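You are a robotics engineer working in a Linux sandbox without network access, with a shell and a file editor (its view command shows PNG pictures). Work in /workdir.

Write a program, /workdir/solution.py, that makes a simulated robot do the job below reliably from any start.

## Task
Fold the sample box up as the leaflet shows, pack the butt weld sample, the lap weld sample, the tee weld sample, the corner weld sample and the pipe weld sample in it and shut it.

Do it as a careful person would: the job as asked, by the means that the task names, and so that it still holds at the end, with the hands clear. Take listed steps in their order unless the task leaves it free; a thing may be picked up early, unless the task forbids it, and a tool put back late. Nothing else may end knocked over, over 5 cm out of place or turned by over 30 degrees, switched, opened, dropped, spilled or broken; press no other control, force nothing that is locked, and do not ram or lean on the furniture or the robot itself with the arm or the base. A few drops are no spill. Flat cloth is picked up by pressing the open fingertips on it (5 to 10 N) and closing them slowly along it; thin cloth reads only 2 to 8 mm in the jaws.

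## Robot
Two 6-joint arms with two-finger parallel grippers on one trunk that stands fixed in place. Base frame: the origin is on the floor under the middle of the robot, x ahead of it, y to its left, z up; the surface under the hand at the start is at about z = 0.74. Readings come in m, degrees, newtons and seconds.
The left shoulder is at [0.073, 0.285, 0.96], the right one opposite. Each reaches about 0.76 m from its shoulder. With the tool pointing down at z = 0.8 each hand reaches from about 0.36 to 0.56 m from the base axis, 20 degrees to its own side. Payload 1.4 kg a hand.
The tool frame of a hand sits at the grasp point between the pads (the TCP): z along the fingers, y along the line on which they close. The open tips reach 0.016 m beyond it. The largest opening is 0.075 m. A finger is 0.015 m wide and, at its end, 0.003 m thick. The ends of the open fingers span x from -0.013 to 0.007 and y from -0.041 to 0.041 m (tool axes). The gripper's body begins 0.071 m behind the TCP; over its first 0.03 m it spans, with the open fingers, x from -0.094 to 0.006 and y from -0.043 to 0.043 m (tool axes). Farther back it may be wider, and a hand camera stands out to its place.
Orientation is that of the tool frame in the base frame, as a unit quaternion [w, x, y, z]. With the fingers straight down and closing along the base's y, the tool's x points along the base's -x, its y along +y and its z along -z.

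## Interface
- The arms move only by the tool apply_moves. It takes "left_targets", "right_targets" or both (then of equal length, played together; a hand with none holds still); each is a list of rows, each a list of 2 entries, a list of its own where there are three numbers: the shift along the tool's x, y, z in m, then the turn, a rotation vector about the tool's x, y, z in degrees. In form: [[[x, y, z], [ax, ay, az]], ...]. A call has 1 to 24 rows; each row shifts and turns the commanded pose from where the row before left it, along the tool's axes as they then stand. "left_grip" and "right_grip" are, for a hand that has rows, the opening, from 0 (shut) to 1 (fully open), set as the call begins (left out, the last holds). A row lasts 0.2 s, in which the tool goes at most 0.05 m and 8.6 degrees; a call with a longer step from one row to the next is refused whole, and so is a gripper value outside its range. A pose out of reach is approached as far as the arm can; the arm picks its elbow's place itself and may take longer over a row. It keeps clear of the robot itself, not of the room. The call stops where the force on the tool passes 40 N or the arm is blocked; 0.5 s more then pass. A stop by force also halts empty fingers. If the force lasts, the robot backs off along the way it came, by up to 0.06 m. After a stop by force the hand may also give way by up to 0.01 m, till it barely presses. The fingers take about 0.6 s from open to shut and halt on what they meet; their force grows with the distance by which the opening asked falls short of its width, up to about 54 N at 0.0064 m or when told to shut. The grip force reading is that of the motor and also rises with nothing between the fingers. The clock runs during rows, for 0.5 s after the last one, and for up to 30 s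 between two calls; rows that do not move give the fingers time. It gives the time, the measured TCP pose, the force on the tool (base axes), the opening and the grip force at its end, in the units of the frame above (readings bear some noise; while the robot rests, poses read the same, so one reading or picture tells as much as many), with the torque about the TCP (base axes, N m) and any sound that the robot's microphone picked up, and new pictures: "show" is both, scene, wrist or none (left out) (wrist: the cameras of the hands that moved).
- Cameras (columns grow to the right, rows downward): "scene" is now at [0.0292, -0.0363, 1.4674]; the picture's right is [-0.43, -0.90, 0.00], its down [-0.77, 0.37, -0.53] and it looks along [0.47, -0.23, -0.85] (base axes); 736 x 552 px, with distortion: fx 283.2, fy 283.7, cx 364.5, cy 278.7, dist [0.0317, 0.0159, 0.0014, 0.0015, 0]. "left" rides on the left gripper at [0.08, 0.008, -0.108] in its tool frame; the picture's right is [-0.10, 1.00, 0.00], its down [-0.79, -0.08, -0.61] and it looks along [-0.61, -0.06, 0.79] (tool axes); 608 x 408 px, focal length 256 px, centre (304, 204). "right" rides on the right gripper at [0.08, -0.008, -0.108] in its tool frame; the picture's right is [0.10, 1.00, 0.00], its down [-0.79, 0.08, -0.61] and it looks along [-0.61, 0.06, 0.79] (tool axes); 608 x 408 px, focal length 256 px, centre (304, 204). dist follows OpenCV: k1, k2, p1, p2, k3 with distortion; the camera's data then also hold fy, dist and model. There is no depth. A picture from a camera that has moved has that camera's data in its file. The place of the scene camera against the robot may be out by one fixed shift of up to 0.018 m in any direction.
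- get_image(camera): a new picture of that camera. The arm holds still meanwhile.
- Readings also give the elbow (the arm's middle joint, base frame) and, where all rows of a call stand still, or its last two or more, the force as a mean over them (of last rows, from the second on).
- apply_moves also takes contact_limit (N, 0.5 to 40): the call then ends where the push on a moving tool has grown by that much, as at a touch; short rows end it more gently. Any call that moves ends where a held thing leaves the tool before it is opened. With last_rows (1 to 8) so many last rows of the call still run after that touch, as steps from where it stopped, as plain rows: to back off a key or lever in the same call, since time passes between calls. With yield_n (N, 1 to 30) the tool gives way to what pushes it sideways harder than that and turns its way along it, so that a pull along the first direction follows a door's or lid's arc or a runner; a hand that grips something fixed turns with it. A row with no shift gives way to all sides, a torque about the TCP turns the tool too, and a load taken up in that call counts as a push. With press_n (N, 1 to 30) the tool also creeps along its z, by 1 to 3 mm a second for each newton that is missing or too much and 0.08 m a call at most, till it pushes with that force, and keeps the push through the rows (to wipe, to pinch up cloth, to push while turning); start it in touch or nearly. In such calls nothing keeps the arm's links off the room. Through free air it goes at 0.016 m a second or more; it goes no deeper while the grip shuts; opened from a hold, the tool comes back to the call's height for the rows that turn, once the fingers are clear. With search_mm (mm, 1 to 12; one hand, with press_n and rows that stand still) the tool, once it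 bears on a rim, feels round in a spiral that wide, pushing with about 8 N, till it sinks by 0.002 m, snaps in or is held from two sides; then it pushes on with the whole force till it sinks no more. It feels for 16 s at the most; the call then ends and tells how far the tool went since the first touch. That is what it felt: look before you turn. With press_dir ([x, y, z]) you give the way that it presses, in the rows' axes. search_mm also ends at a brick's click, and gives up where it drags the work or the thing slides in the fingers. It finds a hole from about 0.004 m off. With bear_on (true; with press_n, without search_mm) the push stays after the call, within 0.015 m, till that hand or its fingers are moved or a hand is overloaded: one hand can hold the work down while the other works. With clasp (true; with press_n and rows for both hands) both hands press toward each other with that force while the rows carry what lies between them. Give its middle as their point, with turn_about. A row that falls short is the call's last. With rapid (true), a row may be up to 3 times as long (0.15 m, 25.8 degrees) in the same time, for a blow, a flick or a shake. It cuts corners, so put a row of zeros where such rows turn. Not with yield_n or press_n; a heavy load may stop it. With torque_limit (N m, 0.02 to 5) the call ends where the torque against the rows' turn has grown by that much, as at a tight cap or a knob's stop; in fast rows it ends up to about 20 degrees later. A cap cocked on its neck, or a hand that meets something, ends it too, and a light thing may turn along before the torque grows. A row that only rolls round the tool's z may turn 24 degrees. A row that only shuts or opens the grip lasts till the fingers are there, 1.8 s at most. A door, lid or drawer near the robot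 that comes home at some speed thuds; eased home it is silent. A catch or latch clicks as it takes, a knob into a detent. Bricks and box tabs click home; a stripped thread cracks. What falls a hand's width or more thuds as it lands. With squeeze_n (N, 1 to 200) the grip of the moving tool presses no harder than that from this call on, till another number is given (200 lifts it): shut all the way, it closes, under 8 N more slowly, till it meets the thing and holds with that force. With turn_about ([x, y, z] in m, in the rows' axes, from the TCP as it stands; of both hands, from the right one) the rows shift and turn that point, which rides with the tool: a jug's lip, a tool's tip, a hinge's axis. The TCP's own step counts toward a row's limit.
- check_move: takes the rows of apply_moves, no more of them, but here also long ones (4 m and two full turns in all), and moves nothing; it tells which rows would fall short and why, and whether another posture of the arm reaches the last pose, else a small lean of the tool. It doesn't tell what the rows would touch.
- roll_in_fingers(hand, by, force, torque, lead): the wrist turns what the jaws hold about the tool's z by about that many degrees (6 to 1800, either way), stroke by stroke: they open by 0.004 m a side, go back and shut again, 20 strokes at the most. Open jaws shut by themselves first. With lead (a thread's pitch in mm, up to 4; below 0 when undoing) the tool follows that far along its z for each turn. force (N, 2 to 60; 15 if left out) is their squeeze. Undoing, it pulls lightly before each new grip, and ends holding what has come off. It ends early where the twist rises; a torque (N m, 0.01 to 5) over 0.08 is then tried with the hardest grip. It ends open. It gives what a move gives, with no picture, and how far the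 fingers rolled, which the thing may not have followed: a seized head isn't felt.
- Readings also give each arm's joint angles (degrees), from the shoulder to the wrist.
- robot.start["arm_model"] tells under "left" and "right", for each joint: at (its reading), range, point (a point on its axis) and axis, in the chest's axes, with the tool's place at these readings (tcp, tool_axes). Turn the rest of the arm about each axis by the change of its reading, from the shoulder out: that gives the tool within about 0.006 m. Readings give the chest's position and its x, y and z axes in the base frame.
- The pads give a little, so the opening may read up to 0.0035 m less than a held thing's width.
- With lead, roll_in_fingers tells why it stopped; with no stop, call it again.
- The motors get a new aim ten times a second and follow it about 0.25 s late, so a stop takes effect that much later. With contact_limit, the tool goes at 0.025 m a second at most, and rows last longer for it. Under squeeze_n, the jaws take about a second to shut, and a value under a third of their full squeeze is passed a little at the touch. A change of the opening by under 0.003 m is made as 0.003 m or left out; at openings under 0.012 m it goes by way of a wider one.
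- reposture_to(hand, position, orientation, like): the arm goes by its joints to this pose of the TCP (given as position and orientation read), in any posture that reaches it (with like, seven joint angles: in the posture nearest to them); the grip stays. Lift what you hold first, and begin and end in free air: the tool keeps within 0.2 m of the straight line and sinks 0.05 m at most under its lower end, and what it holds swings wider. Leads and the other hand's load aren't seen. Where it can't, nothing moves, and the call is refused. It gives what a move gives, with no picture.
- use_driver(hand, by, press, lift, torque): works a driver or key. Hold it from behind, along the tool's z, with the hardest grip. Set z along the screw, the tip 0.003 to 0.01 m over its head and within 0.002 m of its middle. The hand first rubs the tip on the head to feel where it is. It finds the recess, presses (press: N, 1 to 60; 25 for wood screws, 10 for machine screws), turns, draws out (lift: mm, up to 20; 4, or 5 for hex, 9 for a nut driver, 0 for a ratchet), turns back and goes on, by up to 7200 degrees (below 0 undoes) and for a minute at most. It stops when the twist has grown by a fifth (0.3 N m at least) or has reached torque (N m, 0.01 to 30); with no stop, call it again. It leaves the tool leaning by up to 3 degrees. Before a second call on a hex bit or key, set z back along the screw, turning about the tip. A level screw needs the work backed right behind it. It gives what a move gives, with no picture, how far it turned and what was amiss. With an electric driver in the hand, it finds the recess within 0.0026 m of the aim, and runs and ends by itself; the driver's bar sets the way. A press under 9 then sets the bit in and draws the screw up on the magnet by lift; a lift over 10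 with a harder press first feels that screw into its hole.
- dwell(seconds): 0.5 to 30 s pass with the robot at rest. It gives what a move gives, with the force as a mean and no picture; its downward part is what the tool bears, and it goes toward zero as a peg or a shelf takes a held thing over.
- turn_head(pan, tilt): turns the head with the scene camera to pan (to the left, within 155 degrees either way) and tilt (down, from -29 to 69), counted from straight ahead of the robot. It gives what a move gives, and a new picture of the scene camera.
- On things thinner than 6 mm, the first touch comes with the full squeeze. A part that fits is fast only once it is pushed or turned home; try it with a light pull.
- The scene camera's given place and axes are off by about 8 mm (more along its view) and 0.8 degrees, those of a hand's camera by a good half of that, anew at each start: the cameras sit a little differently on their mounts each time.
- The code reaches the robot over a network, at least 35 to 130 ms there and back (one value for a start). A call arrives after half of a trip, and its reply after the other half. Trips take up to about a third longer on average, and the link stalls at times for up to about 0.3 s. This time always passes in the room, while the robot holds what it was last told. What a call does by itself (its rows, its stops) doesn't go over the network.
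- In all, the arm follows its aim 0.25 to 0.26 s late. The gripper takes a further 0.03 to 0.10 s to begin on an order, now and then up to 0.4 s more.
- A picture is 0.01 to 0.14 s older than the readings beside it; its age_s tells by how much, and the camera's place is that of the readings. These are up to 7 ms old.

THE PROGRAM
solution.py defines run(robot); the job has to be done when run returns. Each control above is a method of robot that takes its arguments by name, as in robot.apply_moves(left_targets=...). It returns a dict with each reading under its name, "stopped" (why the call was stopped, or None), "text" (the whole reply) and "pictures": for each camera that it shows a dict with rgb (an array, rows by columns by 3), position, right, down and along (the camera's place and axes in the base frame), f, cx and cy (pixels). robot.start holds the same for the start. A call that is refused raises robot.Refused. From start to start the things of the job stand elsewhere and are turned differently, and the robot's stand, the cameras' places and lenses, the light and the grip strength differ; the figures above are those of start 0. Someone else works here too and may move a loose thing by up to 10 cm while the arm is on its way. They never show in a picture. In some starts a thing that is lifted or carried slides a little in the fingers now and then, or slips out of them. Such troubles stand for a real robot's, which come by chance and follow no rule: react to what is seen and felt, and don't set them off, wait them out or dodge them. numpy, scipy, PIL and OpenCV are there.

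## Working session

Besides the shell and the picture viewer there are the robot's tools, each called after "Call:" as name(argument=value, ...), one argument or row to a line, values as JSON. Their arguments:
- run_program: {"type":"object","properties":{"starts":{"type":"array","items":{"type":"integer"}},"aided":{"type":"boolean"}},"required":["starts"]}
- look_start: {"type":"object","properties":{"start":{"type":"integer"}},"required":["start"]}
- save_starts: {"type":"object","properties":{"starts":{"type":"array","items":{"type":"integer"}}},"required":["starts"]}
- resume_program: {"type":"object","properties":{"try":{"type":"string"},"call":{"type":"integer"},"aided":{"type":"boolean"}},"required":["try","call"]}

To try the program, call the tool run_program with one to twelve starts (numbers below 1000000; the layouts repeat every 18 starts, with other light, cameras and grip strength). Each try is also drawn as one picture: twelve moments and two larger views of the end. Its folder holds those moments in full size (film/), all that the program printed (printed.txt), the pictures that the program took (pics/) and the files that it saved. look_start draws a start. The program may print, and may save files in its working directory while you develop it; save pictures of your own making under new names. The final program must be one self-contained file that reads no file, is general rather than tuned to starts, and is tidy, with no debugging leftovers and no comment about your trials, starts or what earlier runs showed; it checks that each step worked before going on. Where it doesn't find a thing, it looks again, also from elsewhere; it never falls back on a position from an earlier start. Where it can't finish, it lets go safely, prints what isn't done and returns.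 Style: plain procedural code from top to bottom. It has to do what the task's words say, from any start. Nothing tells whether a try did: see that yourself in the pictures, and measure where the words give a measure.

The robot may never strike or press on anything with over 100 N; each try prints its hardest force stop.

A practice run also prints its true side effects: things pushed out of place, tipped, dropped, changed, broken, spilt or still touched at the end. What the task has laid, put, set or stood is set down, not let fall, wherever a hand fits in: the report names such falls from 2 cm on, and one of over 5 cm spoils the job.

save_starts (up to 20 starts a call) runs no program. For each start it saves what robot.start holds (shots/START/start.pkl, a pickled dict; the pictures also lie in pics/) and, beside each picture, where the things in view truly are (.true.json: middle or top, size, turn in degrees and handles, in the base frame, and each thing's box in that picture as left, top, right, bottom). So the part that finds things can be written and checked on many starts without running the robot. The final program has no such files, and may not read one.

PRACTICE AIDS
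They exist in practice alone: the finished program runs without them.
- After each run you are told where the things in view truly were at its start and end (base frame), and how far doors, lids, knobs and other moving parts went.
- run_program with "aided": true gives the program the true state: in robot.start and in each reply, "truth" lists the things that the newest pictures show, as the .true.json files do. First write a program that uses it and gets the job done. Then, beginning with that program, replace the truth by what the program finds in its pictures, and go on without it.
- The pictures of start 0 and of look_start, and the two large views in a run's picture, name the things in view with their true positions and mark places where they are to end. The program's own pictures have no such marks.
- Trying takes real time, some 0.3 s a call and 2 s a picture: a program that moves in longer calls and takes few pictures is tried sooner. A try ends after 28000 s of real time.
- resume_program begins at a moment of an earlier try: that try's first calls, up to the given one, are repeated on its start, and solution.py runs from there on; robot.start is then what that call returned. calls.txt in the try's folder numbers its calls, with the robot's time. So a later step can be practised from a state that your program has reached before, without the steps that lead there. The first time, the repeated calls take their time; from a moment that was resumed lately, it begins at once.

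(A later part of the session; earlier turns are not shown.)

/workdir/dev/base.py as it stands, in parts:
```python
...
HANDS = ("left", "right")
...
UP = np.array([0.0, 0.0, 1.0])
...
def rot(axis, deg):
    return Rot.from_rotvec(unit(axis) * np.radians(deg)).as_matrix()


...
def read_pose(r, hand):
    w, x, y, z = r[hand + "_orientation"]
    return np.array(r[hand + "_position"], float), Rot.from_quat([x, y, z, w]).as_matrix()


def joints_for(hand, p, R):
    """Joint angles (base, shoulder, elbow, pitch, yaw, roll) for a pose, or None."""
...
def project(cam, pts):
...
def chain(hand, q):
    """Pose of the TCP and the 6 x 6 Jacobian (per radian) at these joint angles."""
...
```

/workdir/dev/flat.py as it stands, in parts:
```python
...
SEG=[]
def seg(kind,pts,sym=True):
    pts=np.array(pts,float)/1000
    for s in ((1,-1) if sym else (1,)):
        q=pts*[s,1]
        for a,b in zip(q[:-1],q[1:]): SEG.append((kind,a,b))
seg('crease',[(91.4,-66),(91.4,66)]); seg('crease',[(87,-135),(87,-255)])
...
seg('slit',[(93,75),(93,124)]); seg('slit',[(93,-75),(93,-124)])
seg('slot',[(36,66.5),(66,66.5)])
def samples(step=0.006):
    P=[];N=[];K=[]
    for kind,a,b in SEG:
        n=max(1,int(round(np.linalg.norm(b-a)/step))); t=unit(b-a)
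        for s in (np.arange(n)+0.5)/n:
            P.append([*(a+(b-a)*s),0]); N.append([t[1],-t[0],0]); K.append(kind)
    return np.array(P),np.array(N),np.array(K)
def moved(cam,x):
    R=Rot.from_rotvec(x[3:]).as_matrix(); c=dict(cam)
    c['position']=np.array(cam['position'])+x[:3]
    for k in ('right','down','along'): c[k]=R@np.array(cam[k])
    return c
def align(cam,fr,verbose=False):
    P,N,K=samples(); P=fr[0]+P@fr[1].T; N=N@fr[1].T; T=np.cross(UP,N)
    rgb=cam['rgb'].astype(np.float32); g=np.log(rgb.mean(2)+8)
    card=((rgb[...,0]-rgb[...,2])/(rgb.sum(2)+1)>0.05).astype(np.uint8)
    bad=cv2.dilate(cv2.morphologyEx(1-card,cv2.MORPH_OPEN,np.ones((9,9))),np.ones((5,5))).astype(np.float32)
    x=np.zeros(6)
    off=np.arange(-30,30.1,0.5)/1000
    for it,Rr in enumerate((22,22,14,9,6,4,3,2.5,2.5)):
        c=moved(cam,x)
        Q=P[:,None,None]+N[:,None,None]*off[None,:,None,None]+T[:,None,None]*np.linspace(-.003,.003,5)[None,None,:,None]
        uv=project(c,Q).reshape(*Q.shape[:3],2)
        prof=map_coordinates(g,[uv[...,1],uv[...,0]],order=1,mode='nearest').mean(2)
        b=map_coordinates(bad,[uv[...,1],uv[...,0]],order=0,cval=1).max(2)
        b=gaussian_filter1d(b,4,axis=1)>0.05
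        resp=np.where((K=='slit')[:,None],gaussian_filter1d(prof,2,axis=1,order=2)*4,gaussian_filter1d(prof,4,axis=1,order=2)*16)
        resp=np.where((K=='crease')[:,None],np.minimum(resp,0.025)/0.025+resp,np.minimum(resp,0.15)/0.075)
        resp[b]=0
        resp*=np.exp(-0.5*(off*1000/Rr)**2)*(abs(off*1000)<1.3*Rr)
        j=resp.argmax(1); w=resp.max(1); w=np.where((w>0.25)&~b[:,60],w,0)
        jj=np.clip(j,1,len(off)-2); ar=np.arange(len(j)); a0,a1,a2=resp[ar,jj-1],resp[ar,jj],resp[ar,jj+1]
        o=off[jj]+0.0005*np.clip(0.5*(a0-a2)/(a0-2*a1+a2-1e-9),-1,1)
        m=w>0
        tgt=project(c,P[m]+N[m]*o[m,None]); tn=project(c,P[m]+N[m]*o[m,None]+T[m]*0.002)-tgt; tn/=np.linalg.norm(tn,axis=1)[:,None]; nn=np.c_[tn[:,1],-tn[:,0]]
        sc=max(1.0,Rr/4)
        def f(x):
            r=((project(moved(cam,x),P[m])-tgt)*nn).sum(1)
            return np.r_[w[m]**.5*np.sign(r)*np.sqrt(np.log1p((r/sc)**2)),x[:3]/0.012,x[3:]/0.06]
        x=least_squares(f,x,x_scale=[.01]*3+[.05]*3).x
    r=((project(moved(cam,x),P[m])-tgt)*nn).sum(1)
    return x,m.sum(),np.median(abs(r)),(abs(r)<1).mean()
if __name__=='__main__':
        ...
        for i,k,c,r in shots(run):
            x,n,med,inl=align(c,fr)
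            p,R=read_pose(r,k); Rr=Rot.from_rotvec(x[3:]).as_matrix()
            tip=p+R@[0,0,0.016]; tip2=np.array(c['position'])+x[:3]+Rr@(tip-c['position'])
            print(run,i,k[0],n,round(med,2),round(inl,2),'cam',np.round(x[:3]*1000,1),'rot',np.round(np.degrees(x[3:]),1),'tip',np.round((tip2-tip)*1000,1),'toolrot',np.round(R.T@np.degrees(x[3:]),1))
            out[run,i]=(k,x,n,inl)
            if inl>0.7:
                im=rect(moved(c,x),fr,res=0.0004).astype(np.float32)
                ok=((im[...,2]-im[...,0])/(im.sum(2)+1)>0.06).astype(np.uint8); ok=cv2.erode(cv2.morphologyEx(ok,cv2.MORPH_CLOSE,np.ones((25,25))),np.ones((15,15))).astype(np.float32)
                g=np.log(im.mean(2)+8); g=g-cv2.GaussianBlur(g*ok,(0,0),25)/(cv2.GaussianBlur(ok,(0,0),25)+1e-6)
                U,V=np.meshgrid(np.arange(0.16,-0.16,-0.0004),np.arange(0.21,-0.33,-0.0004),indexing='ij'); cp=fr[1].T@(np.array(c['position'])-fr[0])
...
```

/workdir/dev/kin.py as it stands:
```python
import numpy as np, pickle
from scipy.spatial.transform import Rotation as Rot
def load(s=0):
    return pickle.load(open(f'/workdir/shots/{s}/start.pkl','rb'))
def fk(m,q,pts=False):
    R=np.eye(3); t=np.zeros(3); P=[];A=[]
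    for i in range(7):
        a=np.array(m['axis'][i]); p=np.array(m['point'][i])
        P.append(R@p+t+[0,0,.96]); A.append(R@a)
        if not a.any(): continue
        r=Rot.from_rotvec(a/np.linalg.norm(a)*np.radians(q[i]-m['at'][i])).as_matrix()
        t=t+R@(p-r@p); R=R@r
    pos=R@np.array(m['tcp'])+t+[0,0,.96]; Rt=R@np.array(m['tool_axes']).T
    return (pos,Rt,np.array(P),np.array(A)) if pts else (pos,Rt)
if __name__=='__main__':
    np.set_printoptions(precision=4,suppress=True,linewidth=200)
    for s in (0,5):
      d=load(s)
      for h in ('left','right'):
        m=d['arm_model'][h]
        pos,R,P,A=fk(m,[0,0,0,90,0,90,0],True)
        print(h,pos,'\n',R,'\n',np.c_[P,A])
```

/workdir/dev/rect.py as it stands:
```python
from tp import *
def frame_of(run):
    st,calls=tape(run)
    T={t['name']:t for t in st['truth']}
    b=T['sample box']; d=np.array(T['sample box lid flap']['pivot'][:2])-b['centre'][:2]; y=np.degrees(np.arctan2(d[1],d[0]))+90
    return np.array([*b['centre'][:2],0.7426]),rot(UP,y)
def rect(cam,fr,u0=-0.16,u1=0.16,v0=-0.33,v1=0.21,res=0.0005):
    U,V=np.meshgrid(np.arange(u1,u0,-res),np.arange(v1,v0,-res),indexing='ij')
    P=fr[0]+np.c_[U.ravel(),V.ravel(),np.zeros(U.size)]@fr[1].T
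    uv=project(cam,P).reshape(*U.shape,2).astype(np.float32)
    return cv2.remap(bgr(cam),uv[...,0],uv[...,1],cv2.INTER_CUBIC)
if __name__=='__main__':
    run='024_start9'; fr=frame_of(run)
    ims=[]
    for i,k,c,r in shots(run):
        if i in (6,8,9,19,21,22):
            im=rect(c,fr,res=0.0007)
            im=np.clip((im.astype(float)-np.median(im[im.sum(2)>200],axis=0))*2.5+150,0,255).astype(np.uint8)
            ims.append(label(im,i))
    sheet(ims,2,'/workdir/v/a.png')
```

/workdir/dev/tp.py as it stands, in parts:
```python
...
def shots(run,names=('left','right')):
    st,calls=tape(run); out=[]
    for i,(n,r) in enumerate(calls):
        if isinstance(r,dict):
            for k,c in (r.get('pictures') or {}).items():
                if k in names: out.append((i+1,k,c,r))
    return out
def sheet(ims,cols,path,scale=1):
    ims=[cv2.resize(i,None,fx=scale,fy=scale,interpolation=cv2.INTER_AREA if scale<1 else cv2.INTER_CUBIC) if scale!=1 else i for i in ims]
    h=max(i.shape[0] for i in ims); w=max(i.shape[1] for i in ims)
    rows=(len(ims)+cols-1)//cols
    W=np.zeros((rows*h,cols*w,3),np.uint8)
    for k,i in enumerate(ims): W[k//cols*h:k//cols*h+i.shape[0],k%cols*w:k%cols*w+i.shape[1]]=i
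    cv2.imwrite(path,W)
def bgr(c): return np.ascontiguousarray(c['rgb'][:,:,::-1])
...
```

```bash
cd /workdir/dev && python3 - <<'E'
s=open('flat.py').read()
s=s.replace("seg('slot',[(36,66.5),(66,66.5)])","seg('slot',[(35,66.4),(66,66.4)])\nseg('edge',[(144.8,68),(144.8,-68)]); seg('edge',[(131.3,-186),(131.3,-242.5),(89,-259)]); seg('edge',[(82,-269),(70,-309.3),(0,-309.3)]); seg('edge',[(131,-129.4),(97,-129.4)]); seg('edge',[(90,-135.5),(104,-142),(118,-158)]); seg('edge',[(97,129.4),(131,129.4)]); seg('edge',[(0,183),(30,183)]); seg('edge',[(36,185.2),(65,185.2)])")
s=s.replace("for a,b in zip(q[:-1],q[1:]): SEG.append((kind,a,b))","for a,b in zip(q[:-1],q[1:]): SEG.append((kind,a,b) if s>0 else (kind,b,a))")
s=s.replace("N.append([t[1],-t[0],0])","N.append([-t[1],t[0],0])")
s=s.replace("def align(cam,fr,verbose=False):","def align(cam,fr,x0=np.zeros(6),sched=(14,9,6,4,3,2.5,2.5)):").replace("    x=np.zeros(6)\n","    x=x0.copy()\n").replace("enumerate((22,22,14,9,6,4,3,2.5,2.5))","enumerate(sched)")
s=s.replace("        resp[b]=0\n","""        face=((np.array(c['position'])-P)*N).sum(1)>0.02
        e=np.clip(-gaussian_filter1d(prof,1.5,axis=1,order=1)*1.5/0.03,0,2)*face[:,None]
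        resp=np.where((K=='edge')[:,None],e,resp)
        resp[b]=0
""")
s=s.replace("return x,m.sum(),np.median(abs(r)),(abs(r)<1).mean()","return x,(w[m]*(abs(r)<1)).sum(),np.median(abs(r)),(abs(r)<1).mean()")
s=s.replace("            x,n,med,inl=align(c,fr)\n            p,R=read_pose(r,k);","""            p,R=read_pose(r,k)
            g={('024_start15','left'):([-8,-2,4],[-2.3,-2.6,.7]),('024_start15','right'):([8,-12,-3],[-5,0,1.6])}.get((run,k),([0,0,0],[0,0,0]))
            best=[]
            for dv in (0,-8,8):
                rv=np.radians(g[1]); x0=np.r_[np.array(g[0])/1000+[0,dv/1000,0]+np.cross(rv,np.array(c['position'])-p),rv]
                best.append(align(c,fr,x0))
            x,n,med,inl=max(best,key=lambda t:t[1]); n=int(n)
           """)
s=s.replace("            print(run,i,k[0]","            if inl<0.9: print(run,i,k[0]")
open('flat.py','w').write(s)
E
time python3 flat.py 024_start15 024_start9
cat > cal.py <<'E'
from flat import *
out=pickle.load(open('cal.pkl','rb'))
def T(R,p):
    M=np.eye(4); M[:3,:3]=R; M[:3,3]=p; return M
def E(x): return T(Rot.from_rotvec(x[3:]).as_matrix(),x[:3])
def camT(c): return T(np.column_stack([c['right'],c['down'],c['along']]),c['position'])
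for run in ('024_start15','024_start9'):
  for hand in HANDS:
    D=[]
    for i,k,c,r in shots(run):
        if k!=hand: continue
        _,x,n,inl=out[run,i]
        p,R=read_pose(r,k); q=joints_for(k,p,R)
        D.append((q,np.linalg.inv(T(R,p))@camT(c),camT(moved(c,x)),T(R,p)))
    for model in ('joints','joints+sag','joints+pre','pre','world','joints+world'):
        def f(z):
            res=[]
            for q,M,C,P in D:
                dq=z[:6].copy() if 'joints' in model else np.zeros(6)
                p,R,J=chain(hand,q)
                if 'sag' in model:
                    F=np.array([0,0,-7.0]); tau=J.T@np.r_[F,np.cross(R@[-0.035,0,-0.10],F)]; dq+=z[12:18]*tau
                p,R,J=chain(hand,q+dq); A=T(R,p)
                if 'pre' in model:
                    U=T(rot(UP,-q[5]),[0,0,0]); A=A@U@E(z[12:18]*[.003,.003,.003,.02,.02,.02])@np.linalg.inv(U)
                if 'world' in model:
                    w=z[12:18]; A=T(Rot.from_rotvec(w[3:]*.02).as_matrix()@R,p+w[:3]*.003)
                Cm=A@M@E(z[6:12]*[.003,.003,.003,.005,.005,.005])
                tipc=np.linalg.inv(M)@[0,0,0.016,1]
                res.append(np.r_[((Cm@tipc)-(C@tipc))[:3]*1000,np.degrees(Rot.from_matrix(Cm[:3,:3]@C[:3,:3].T).as_rotvec())*3])
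            return np.r_[np.ravel(res),z[:6]/5,z[6:12],z[12:]/5]
        s=least_squares(f,np.zeros(18),loss='soft_l1'); r=s.fun[:6*len(D)].reshape(-1,6)/[1,1,1,3,3,3]
        print(run[4:],hand,model,'rms',np.round(np.sqrt((r**2).mean(0)),2),'dq',np.round(s.x[:6],1),'cam',np.round(s.x[6:9]*3,1),'x',np.round(s.x[12:],1))
E
python3 cal.py
```

```text
024_start15 6 l 196 0.24 0.89 cam [-10.8   6.   -1.3] rot [-2.7 -1.7  0.7] tip [-6.3  0.2  2.6] toolrot [-1.5 -2.8 -0.7]
024_start15 7 l 154 0.22 0.87 cam [-11.2   7.6  -2.6] rot [-3.2 -1.1 -0.1] tip [-9.2  1.4  2.9] toolrot [-0.9 -2.9 -1.6]
024_start9 12 l 77 0.23 0.88 cam [3.6 3.1 2.9] rot [-2.7 -0.5  0.6] tip [ 4.4 -1.9  2.2] toolrot [ 2.6  0.8 -0.6]
start15 left joints rms [1.85 2.56 2.15 0.29 0.53 0.22] dq [-0.4 -2.3  3.9 -4.7 -1.  -1.2] cam [-0.3 -1.6 -8.2] x [0. 0. 0. 0. 0. 0.]
start15 left joints+sag rms [1.17 2.4  1.79 0.34 0.3  0.21] dq [-0.4 -5.3  3.4 -4.  -0.9 -1.3] cam [-0.3 -3.5 -5.3] x [-0.   1.   0.3  0.5  2.1  0. ]
start15 left joints+pre rms [1.37 2.32 1.6  0.23 0.42 0.25] dq [-0.  -0.9  2.1 -4.1 -2.3 -0.1] cam [ 0.1 -3.7 -3. ] x [ 2.5  0.3 -2.4 -1.3 -0.4 -0.7]
start15 left pre rms [1.26 2.44 2.74 0.28 0.51 0.91] dq [0. 0. 0. 0. 0. 0.] cam [-0.3 -3.8 -2.8] x [ 1.  -1.8 -1.3  0.7 -3.  -0.7]
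start15 left world rms [1.28 1.39 2.   0.44 0.68 0.35] dq [0. 0. 0. 0. 0. 0.] cam [-0.6 -0.6 -7. ] x [-1.9 -0.9 -0.8 -1.6 -2.   0.5]
start15 left joints+world rms [0.64 0.45 1.13 0.15 0.34 0.15] dq [ 0.9 -0.5  0.4 -2.6 -2.  -0.9] cam [ 0.2 -1.4 -7.4] x [-4.2  0.5 -0.8  0.7 -1.  -0.6]
start15 right joints rms [1.72 2.63 1.53 0.57 0.39 0.23] dq [-0.2  3.6 -3.8  4.2 -3.9 -1.7] cam [ 1.7 -1.3 -2.2] x [0. 0. 0. 0. 0. 0.]
start15 right joints+sag rms [1.62 2.53 0.86 0.49 0.4  0.23] dq [-0.2  4.7 -5.1  4.8 -4.  -1.6] cam [ 1.7 -2.8 -0. ] x [-0.  -0.6  0.6  1.9  1.5 -0.5]
start15 right joints+pre rms [1.53 2.6  1.73 0.52 0.34 0.22] dq [ 0.1  3.1 -3.1  3.7 -2.5 -0. ] cam [ 0.9 -2.1 -1.4] x [-0.5 -2.1 -0.3  1.2  0.3 -1.2]
start15 right pre rms [1.92 2.82 3.81 0.48 0.53 0.92] dq [0. 0. 0. 0. 0. 0.] cam [ 0.8 -2.1 -1.1] x [ 1.  -4.5  1.2  3.4  3.6 -1.2]
start15 right world rms [2.22 1.66 4.22 0.42 0.65 0.7 ] dq [0. 0. 0. 0. 0. 0.] cam [ 0.2 -2.7 -2.1] x [ 2.4 -3.4 -1.5 -4.7  0.5  0.9]
start15 right joints+world rms [0.86 0.82 0.65 0.34 0.23 0.18] dq [ 1.3  0.5  0.4  3.9 -3.3  0. ] cam [ 0.1 -2.  -0.8] x [ 7.   0.9 -0.7 -0.1 -0.8  0.1]
start9 left joints rms [1.46 0.89 0.9  0.39 0.25 0.13] dq [ 0.8  0.1  0.4 -1.3 -1.1 -0.1] cam [-1.2  2.  -6.5] x [0. 0. 0. 0. 0. 0.]
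start9 left joints+sag rms [1.1  0.92 0.84 0.4  0.24 0.13] dq [ 0.9 -0.  -0.3 -1.  -1.  -0.1] cam [-1.4  1.1 -5.1] x [-0.  -0.1  0.4  0.7  1.   0.4]
start9 left joints+pre rms [1.42 0.93 0.85 0.37 0.24 0.12] dq [ 0.7  0.4 -0.1 -1.2 -1.3 -0.9] cam [-0.9 -1.4 -1.5] x [ 0.6  0.6 -2.2 -0.2 -0.1  0.6]
start9 left pre rms [1.67 1.14 1.35 0.39 0.3  0.25] dq [0. 0. 0. 0. 0. 0.] cam [-2.  -1.3 -1.3] x [-0.8  0.7 -1.5  0.9 -0.8 -0.7]
start9 left world rms [1.34 0.86 0.94 0.35 0.38 0.22] dq [0. 0. 0. 0. 0. 0.] cam [-1.6  2.2 -5.9] x [ 1.1  0.4 -0.6 -1.  -0.4  0.6]
start9 left joints+world rms [1.19 0.68 0.92 0.3  0.24 0.12] dq [ 0.6 -0.4  0.3 -0.2 -1.2 -0.6] cam [-1.   3.1 -6.7] x [ 1.   0.5 -1.4 -0.1 -0.6 -0.2]
start9 right joints rms [1.48 1.24 1.42 0.47 0.31 0.16] dq [ 0.3 -1.7  3.5 -4.5  1.   1.8] cam [ 1.4 -2.3 -1.8] x [0. 0. 0. 0. 0. 0.]
start9 right joints+sag rms [1.31 1.   1.01 0.4  0.33 0.16] dq [ 0.3 -4.   3.7 -4.4  1.   1.8] cam [ 1.9 -3.1 -0.8] x [ 0.   0.7  0.  -0.   0.2  0. ]
start9 right joints+pre rms [1.21 1.14 1.38 0.43 0.22 0.16] dq [ 0.1 -1.   2.3 -4.   2.1  1.8] cam [ 1.1 -1.8 -1.3] x [ 1.4 -0.5 -0.2  1.  -0.2 -0.2]
start9 right pre rms [1.51 1.22 2.3  0.44 0.36 0.64] dq [0. 0. 0. 0. 0. 0.] cam [ 2.9 -1.6 -1.1] x [ 0.1  1.6  0.6 -0.9 -2.5  1.2]
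start9 right world rms [1.15 1.14 2.1  0.32 0.32 0.27] dq [0. 0. 0. 0. 0. 0.] cam [ 3.5 -1.2 -1.3] x [-1.4  1.1 -0.8  2.3 -1.2 -0.8]
start9 right joints+world rms [0.96 0.62 0.94 0.32 0.15 0.16] dq [-0.3  0.8  1.1 -3.7  1.3  0.9] cam [ 1.5 -2.5 -1.4] x [-2.5 -0.4  2.6  0.5 -0.8 -0.3]
real	0m43.136s
user	1m19.833s
sys	0m1.393s
```

```bash
cd /workdir/dev && python3 - <<'E'
from tp import *
import kin
ims=[]
for s in (0,3,9,15):
    st=kin.load(s)
    for h in HANDS:
        c=st['pictures'][h]; p,R=read_pose(st,h)
        for sg in (-1,1):
            pts=p+np.array([[0.005,sg*0.0375,0.016],[0.005,sg*0.0405,0.016],[-0.009,sg*0.0375,0.016],[0.005,sg*0.0375,-0.03]])@R.T
            uv=project(c,pts); o=np.round(uv[0]).astype(int)-[22,16]
            im=cv2.resize(bgr(c)[o[1]:o[1]+60,o[0]:o[0]+44],None,fx=4.5,fy=4.5,interpolation=cv2.INTER_CUBIC)
            im=(255*(im/255.)**0.6).astype(np.uint8)
            for u in uv: cv2.circle(im,tuple(np.round((u-o+0.5)*4.5).astype(int)),2,(0,0,255),-1)
            ims.append(im)
sheet(ims,8,'/workdir/v/a.png')
E
```

```text
(no output)
```

View /workdir/v/a.png

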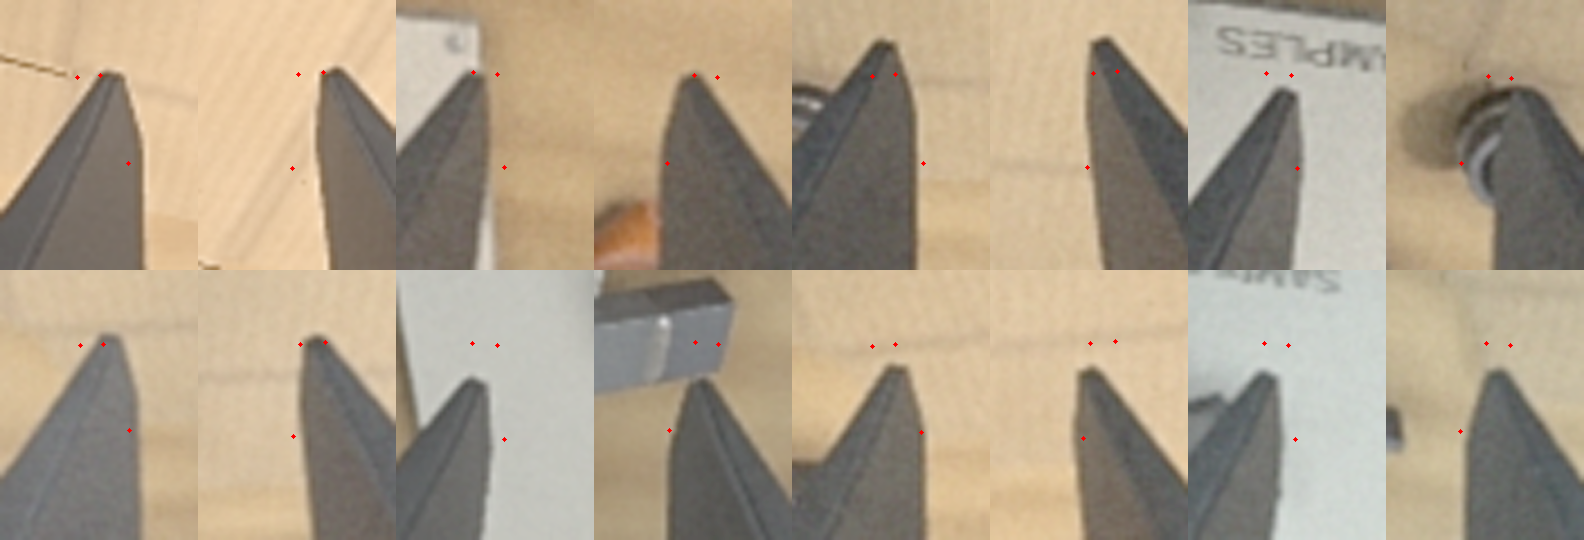

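```bash
cd /workdir/dev && cat > tips.py <<'E'
from flat import *
import kin
def fingertips(cam,p,R,width):
    g=np.log(cam['rgb'].astype(np.float32).mean(2)+8); out=[]
    for side in (-1,1):
        uv=project(cam,p+R@[0.005,side*(width/2+0.001),0.016])[0]; x,y=np.round(uv).astype(int)
        win=cv2.resize(g[y-20:y+30,x-22:x+22],None,fx=4,fy=4,interpolation=cv2.INTER_CUBIC); win=cv2.GaussianBlur(win,(0,0),2)
        back=np.median(win[:20]); dark=np.percentile(win[-30:],15)
        m=(np.exp(win)<(np.exp(back)+np.exp(dark))/2).astype(np.uint8)
        n,lab=cv2.connectedComponents(m); k=np.bincount(lab[-1][lab[-1]>0],minlength=2).argmax(); m=lab==k
        top=np.flatnonzero(m.sum(1)>=8)[0]
        out.append([x-22+(np.nonzero(m[top+4:top+16])[1].mean()+0.5)/4-0.5,y-20+top/4-0.5])
    return np.array(out),np.array([project(cam,p+R@[0.005,s*(width/2+0.001),0.016])[0] for s in (-1,1)])
if __name__=='__main__':
    A={h:[] for h in HANDS}
    for s in range(18):
        st=kin.load(s)
        for h in HANDS:
            a,b=fingertips(st['pictures'][h],*read_pose(st,h),0.075); A[h].append((a-b).ravel())
    for h in HANDS:
        a=np.array(A[h]); print(h,np.median(a,0),a.std(0),'span',np.round(a[:,2]-a[:,0],1),'dy',np.round(a[:,3]-a[:,1],1))
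    for i,k,c,r in shots('024_start9'):
        a,b=fingertips(c,*read_pose(r,k),r[k+'_width']); print(k[0],np.round((a-b).ravel(),1),end='; ')
E
python3 tips.py
```

```text
left [-1.3467 -1.5894  0.926  -1.5613] [5.1696 4.9608 5.9421 7.9732] span [  3.1   8.2  12.4   2.2   3.3  11.1   5.3   7.8   9.6  -0.7   6.6 -19.3   5.2  -1.4  -2.5  -2.8   9.1  -1.2] dy [-0.6 -0.8 -0.2 -0.2 -1.7 -1.2 -0.7  0.1 -1.3  0.7 -0.  32.4 -1.8  0.4 -0.1  1.1 -1.2  1.1]
right [-3.7922 -3.0376 -0.3504 -1.5993] [6.4163 5.8786 5.6278 5.3411] span [ 2.4  0.7  1.2 -0.1 13.4  8.9  3.4  9.2  7.5 21.2 16.8  3.2  1.7 18.6  1.1  5.   5.8  3. ] dy [-0.8  0.5  1.1 -3.5  1.   1.6  0.4  0.7  3.2 21.6 -0.2  0.4 -0.  -3.1  2.1 -0.5  0.2  1.8]
l [ 2.8 -1.5  1.6 -1.7]; l [  3.2  -2.4   8.9 -17.6]; l [ 3.2 -1.8  2.  -1.4]; l [3.2 2.3 0.3 3. ]; l [3.5 3.2 1.5 4. ]; l [3.4 1.9 0.5 2.8]; l [-11.  -20.2   0.6   1.5]; l [3.8 2.3 0.6 2.4]; l [ 3.3 -2.8  1.4 -2.2]; l [ 4.2 -2.7  3.5 -2.4]; l [ 2.2 -1.4  1.9 -0.4]; l [ 2.8 -2.2  1.6 -1.9]; r [-4.1  8.  -0.8  8.5]; r [-4.1  8.2 -1.   8.7]; r [-4.1  7.6 -0.9  8. ]; r [-5.5  7.  -1.9  7.6]; r [-17.6 -21.   -0.7   7.6]; r [-4.7  7.2 -1.   7.4]; r [-4.7  7.2 -0.7  7.8]; r [-4.5  6.8 -0.4  6.9]; r [-4.5  7.2 -1.1  8.3]; r [-4.1  7.9 -1.1  8.5]; r [-4.   6.8 -0.5  7.4]; r [-4.1  7.8 -0.9  8.2]; 
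```

```bash
cd /workdir/dev && python3 - <<'E'
from tips import *
for run in ('024_start9','024_start15'):
  for i,k,c,r in shots(run)[::2]:
    p,R=read_pose(r,k)
    a,b=fingertips(c,p,R,r[k+'_width'])
    q=np.array(r[k+'_joint angles']); p2,R2,_=chain(k,q[[0,1,3,4,5,6]])
    print(k[0],np.round(a.ravel(),1),np.round(1000*R.T@(c['position']-p),1),np.round(R.T@c['along'],3),np.round(R.T@c['right'],3),c['f'],np.round(1000*(p2-p),1),np.round(np.degrees(Rot.from_matrix(R2@R.T).as_rotvec()),1))
E
```

```text
l [241.5 181.  376.  169.8] [  81.2    6.8 -108.1] [-0.608 -0.06   0.792] [-0.096  0.995  0.002] 256.2 [ -8.6 200.1 167.5] [89.9  2.1  2.9]
l [241.5 180.8 376.4 170. ] [  81.2    6.6 -107.7] [-0.609 -0.059  0.791] [-0.095  0.995  0.   ] 256.2 [-70.1 518.4 135.7] [84.3 33.4  2.3]
l [241.6 180.8 376.4 170. ] [  78.5    6.5 -108.7] [-0.609 -0.06   0.791] [-0.097  0.995  0.001] 256.2 [-197.9  471.2  140.8] [ -19.1  136.2 -112.3]
l [226.6 159.5 376.3 169.8] [  78.7    6.1 -106.9] [-0.609 -0.058  0.791] [-0.096  0.995 -0.   ] 256.2 [-21.9 360.8  49.9] [ -90.    46.3 -139.6]
l [241.7 180.8 376.1 170. ] [  81.3    6.5 -107.1] [-0.608 -0.059  0.792] [-0.097  0.995 -0.   ] 256.2 [  0.  234.2  57.8] [90.1 -0.6  2.7]
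l [241.4 180.5 376.4 170.2] [  81.5    6.6 -108.5] [-0.61 -0.06  0.79] [-0.097  0.995  0.001] 256.2 [-176.3  403.8  196.6] [92.6 47.3 56.7]
r [231.1 176.5 371.5 188.8] [  79.3   -7.7 -107.6] [-0.609  0.06   0.791] [0.099 0.995 0.001] 256.2 [-75.7 118.6 191.3] [74.9 49.5 -0.9]
r [231.3 176.5 371.4 188.8] [  79.4   -7.9 -107.5] [-0.609  0.06   0.791] [0.099 0.995 0.001] 256.2 [-104.5   39.7  159.4] [43.5 52.6 15.5]
r [217.8 148.5 371.5 188.8] [  79.8   -8.3 -107.5] [-0.609  0.063  0.791] [ 0.1    0.995 -0.002] 256.2 [-232.7  128.4  165.7] [85.4 93.5 47.6]
r [231.2 176.5 371.5 188.8] [  79.7   -8.1 -108. ] [-0.607  0.06   0.792] [ 0.099  0.995 -0.   ] 256.2 [-62.2  65.1  62.7] [28.2 25.   2. ]
r [231.3 176.2 371.4 188.8] [  79.6   -8.2 -107.7] [-0.609  0.061  0.791] [ 0.097  0.995 -0.001] 256.2 [-87.5  22.7 109.3] [32.4 31.9 19.2]
r [231.1 176.2 371.5 188.5] [  79.9   -7.8 -107.3] [-0.61   0.061  0.79 ] [ 0.099  0.995 -0.   ] 256.2 [-191.9   60.8  236.2] [88.4 86.8 49.3]
l [239.2 183.5 373.4 173.2] [  78.6    6.1 -107.9] [-0.609 -0.058  0.791] [-0.093  0.996  0.001] 256.2 [-29.4 273.9 176.6] [86.5 23.7 -6.7]
l [239.3 183.2 373.3 173. ] [  79.     6.7 -107.7] [-0.61  -0.058  0.791] [-0.095  0.995 -0.   ] 256.2 [-89.5 594.3 149.4] [77.9 49.1 -6.2]
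l [239.  183.2 373.1 173. ] [  78.6    8.7 -107.4] [-0.609 -0.058  0.791] [-0.096  0.995 -0.001] 256.2 [-218.9  514.5  158.8] [  54.5 -121.1  113.9]
l [218.3 157.5 373.3 172.8] [  78.5    8.7 -108.2] [-0.611 -0.058  0.79 ] [-0.096  0.995 -0.001] 256.2 [-32.2 436.8  44.2] [100.3 -31.9 145. ]
l [239.4 183.8 373.3 172.5] [  78.9    6.7 -107.2] [-0.611 -0.06   0.789] [-0.096  0.995  0.001] 256.2 [-18.2 320.5  66.8] [90.5  8.9 -6.6]
l [239.2 183.8 373.4 173.2] [  79.     6.3 -107. ] [-0.61  -0.056  0.791] [-0.094  0.996 -0.002] 256.2 [-187.5  451.7  226.9] [87.3 79.  46.9]
r [230.9 175.2 372.6 186.8] [  79.9   -7.7 -107.3] [-0.61  0.06  0.79] [ 0.098  0.995 -0.   ] 256.2 [-71.5 130.  183.8] [79.2 42.7  0.3]
r [230.8 175.2 372.6 186.5] [  79.7   -7.6 -107.6] [-0.607  0.06   0.792] [0.098 0.995 0.   ] 256.2 [-99.5  46.7 151. ] [43.6 49.1 13.6]
r [216.  147.5 372.8 186.2] [  79.3   -7.7 -107.8] [-0.609  0.061  0.791] [0.101 0.995 0.001] 256.2 [-226.9  137.4  151.7] [83.9 80.9 52.3]
r [231.2 175.  380.7 185. ] [  79.5   -7.8 -107.6] [-0.608  0.06   0.792] [ 0.099  0.995 -0.   ] 256.2 [-52.6  77.6  60.2] [30.9 22.3 -1.6]
r [230.9 174.5 372.6 186.8] [  79.7   -7.6 -107.4] [-0.607  0.061  0.792] [0.101 0.995 0.001] 256.2 [-73.2  29.3  95.4] [30.  26.9 14.9]
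r [224.8 175.2 372.7 186.8] [  79.9   -7.5 -107.3] [-0.609  0.06   0.791] [0.099 0.995 0.   ] 256.2 [-192.4   73.6  213.5] [86.5 71.6 53.1]
```

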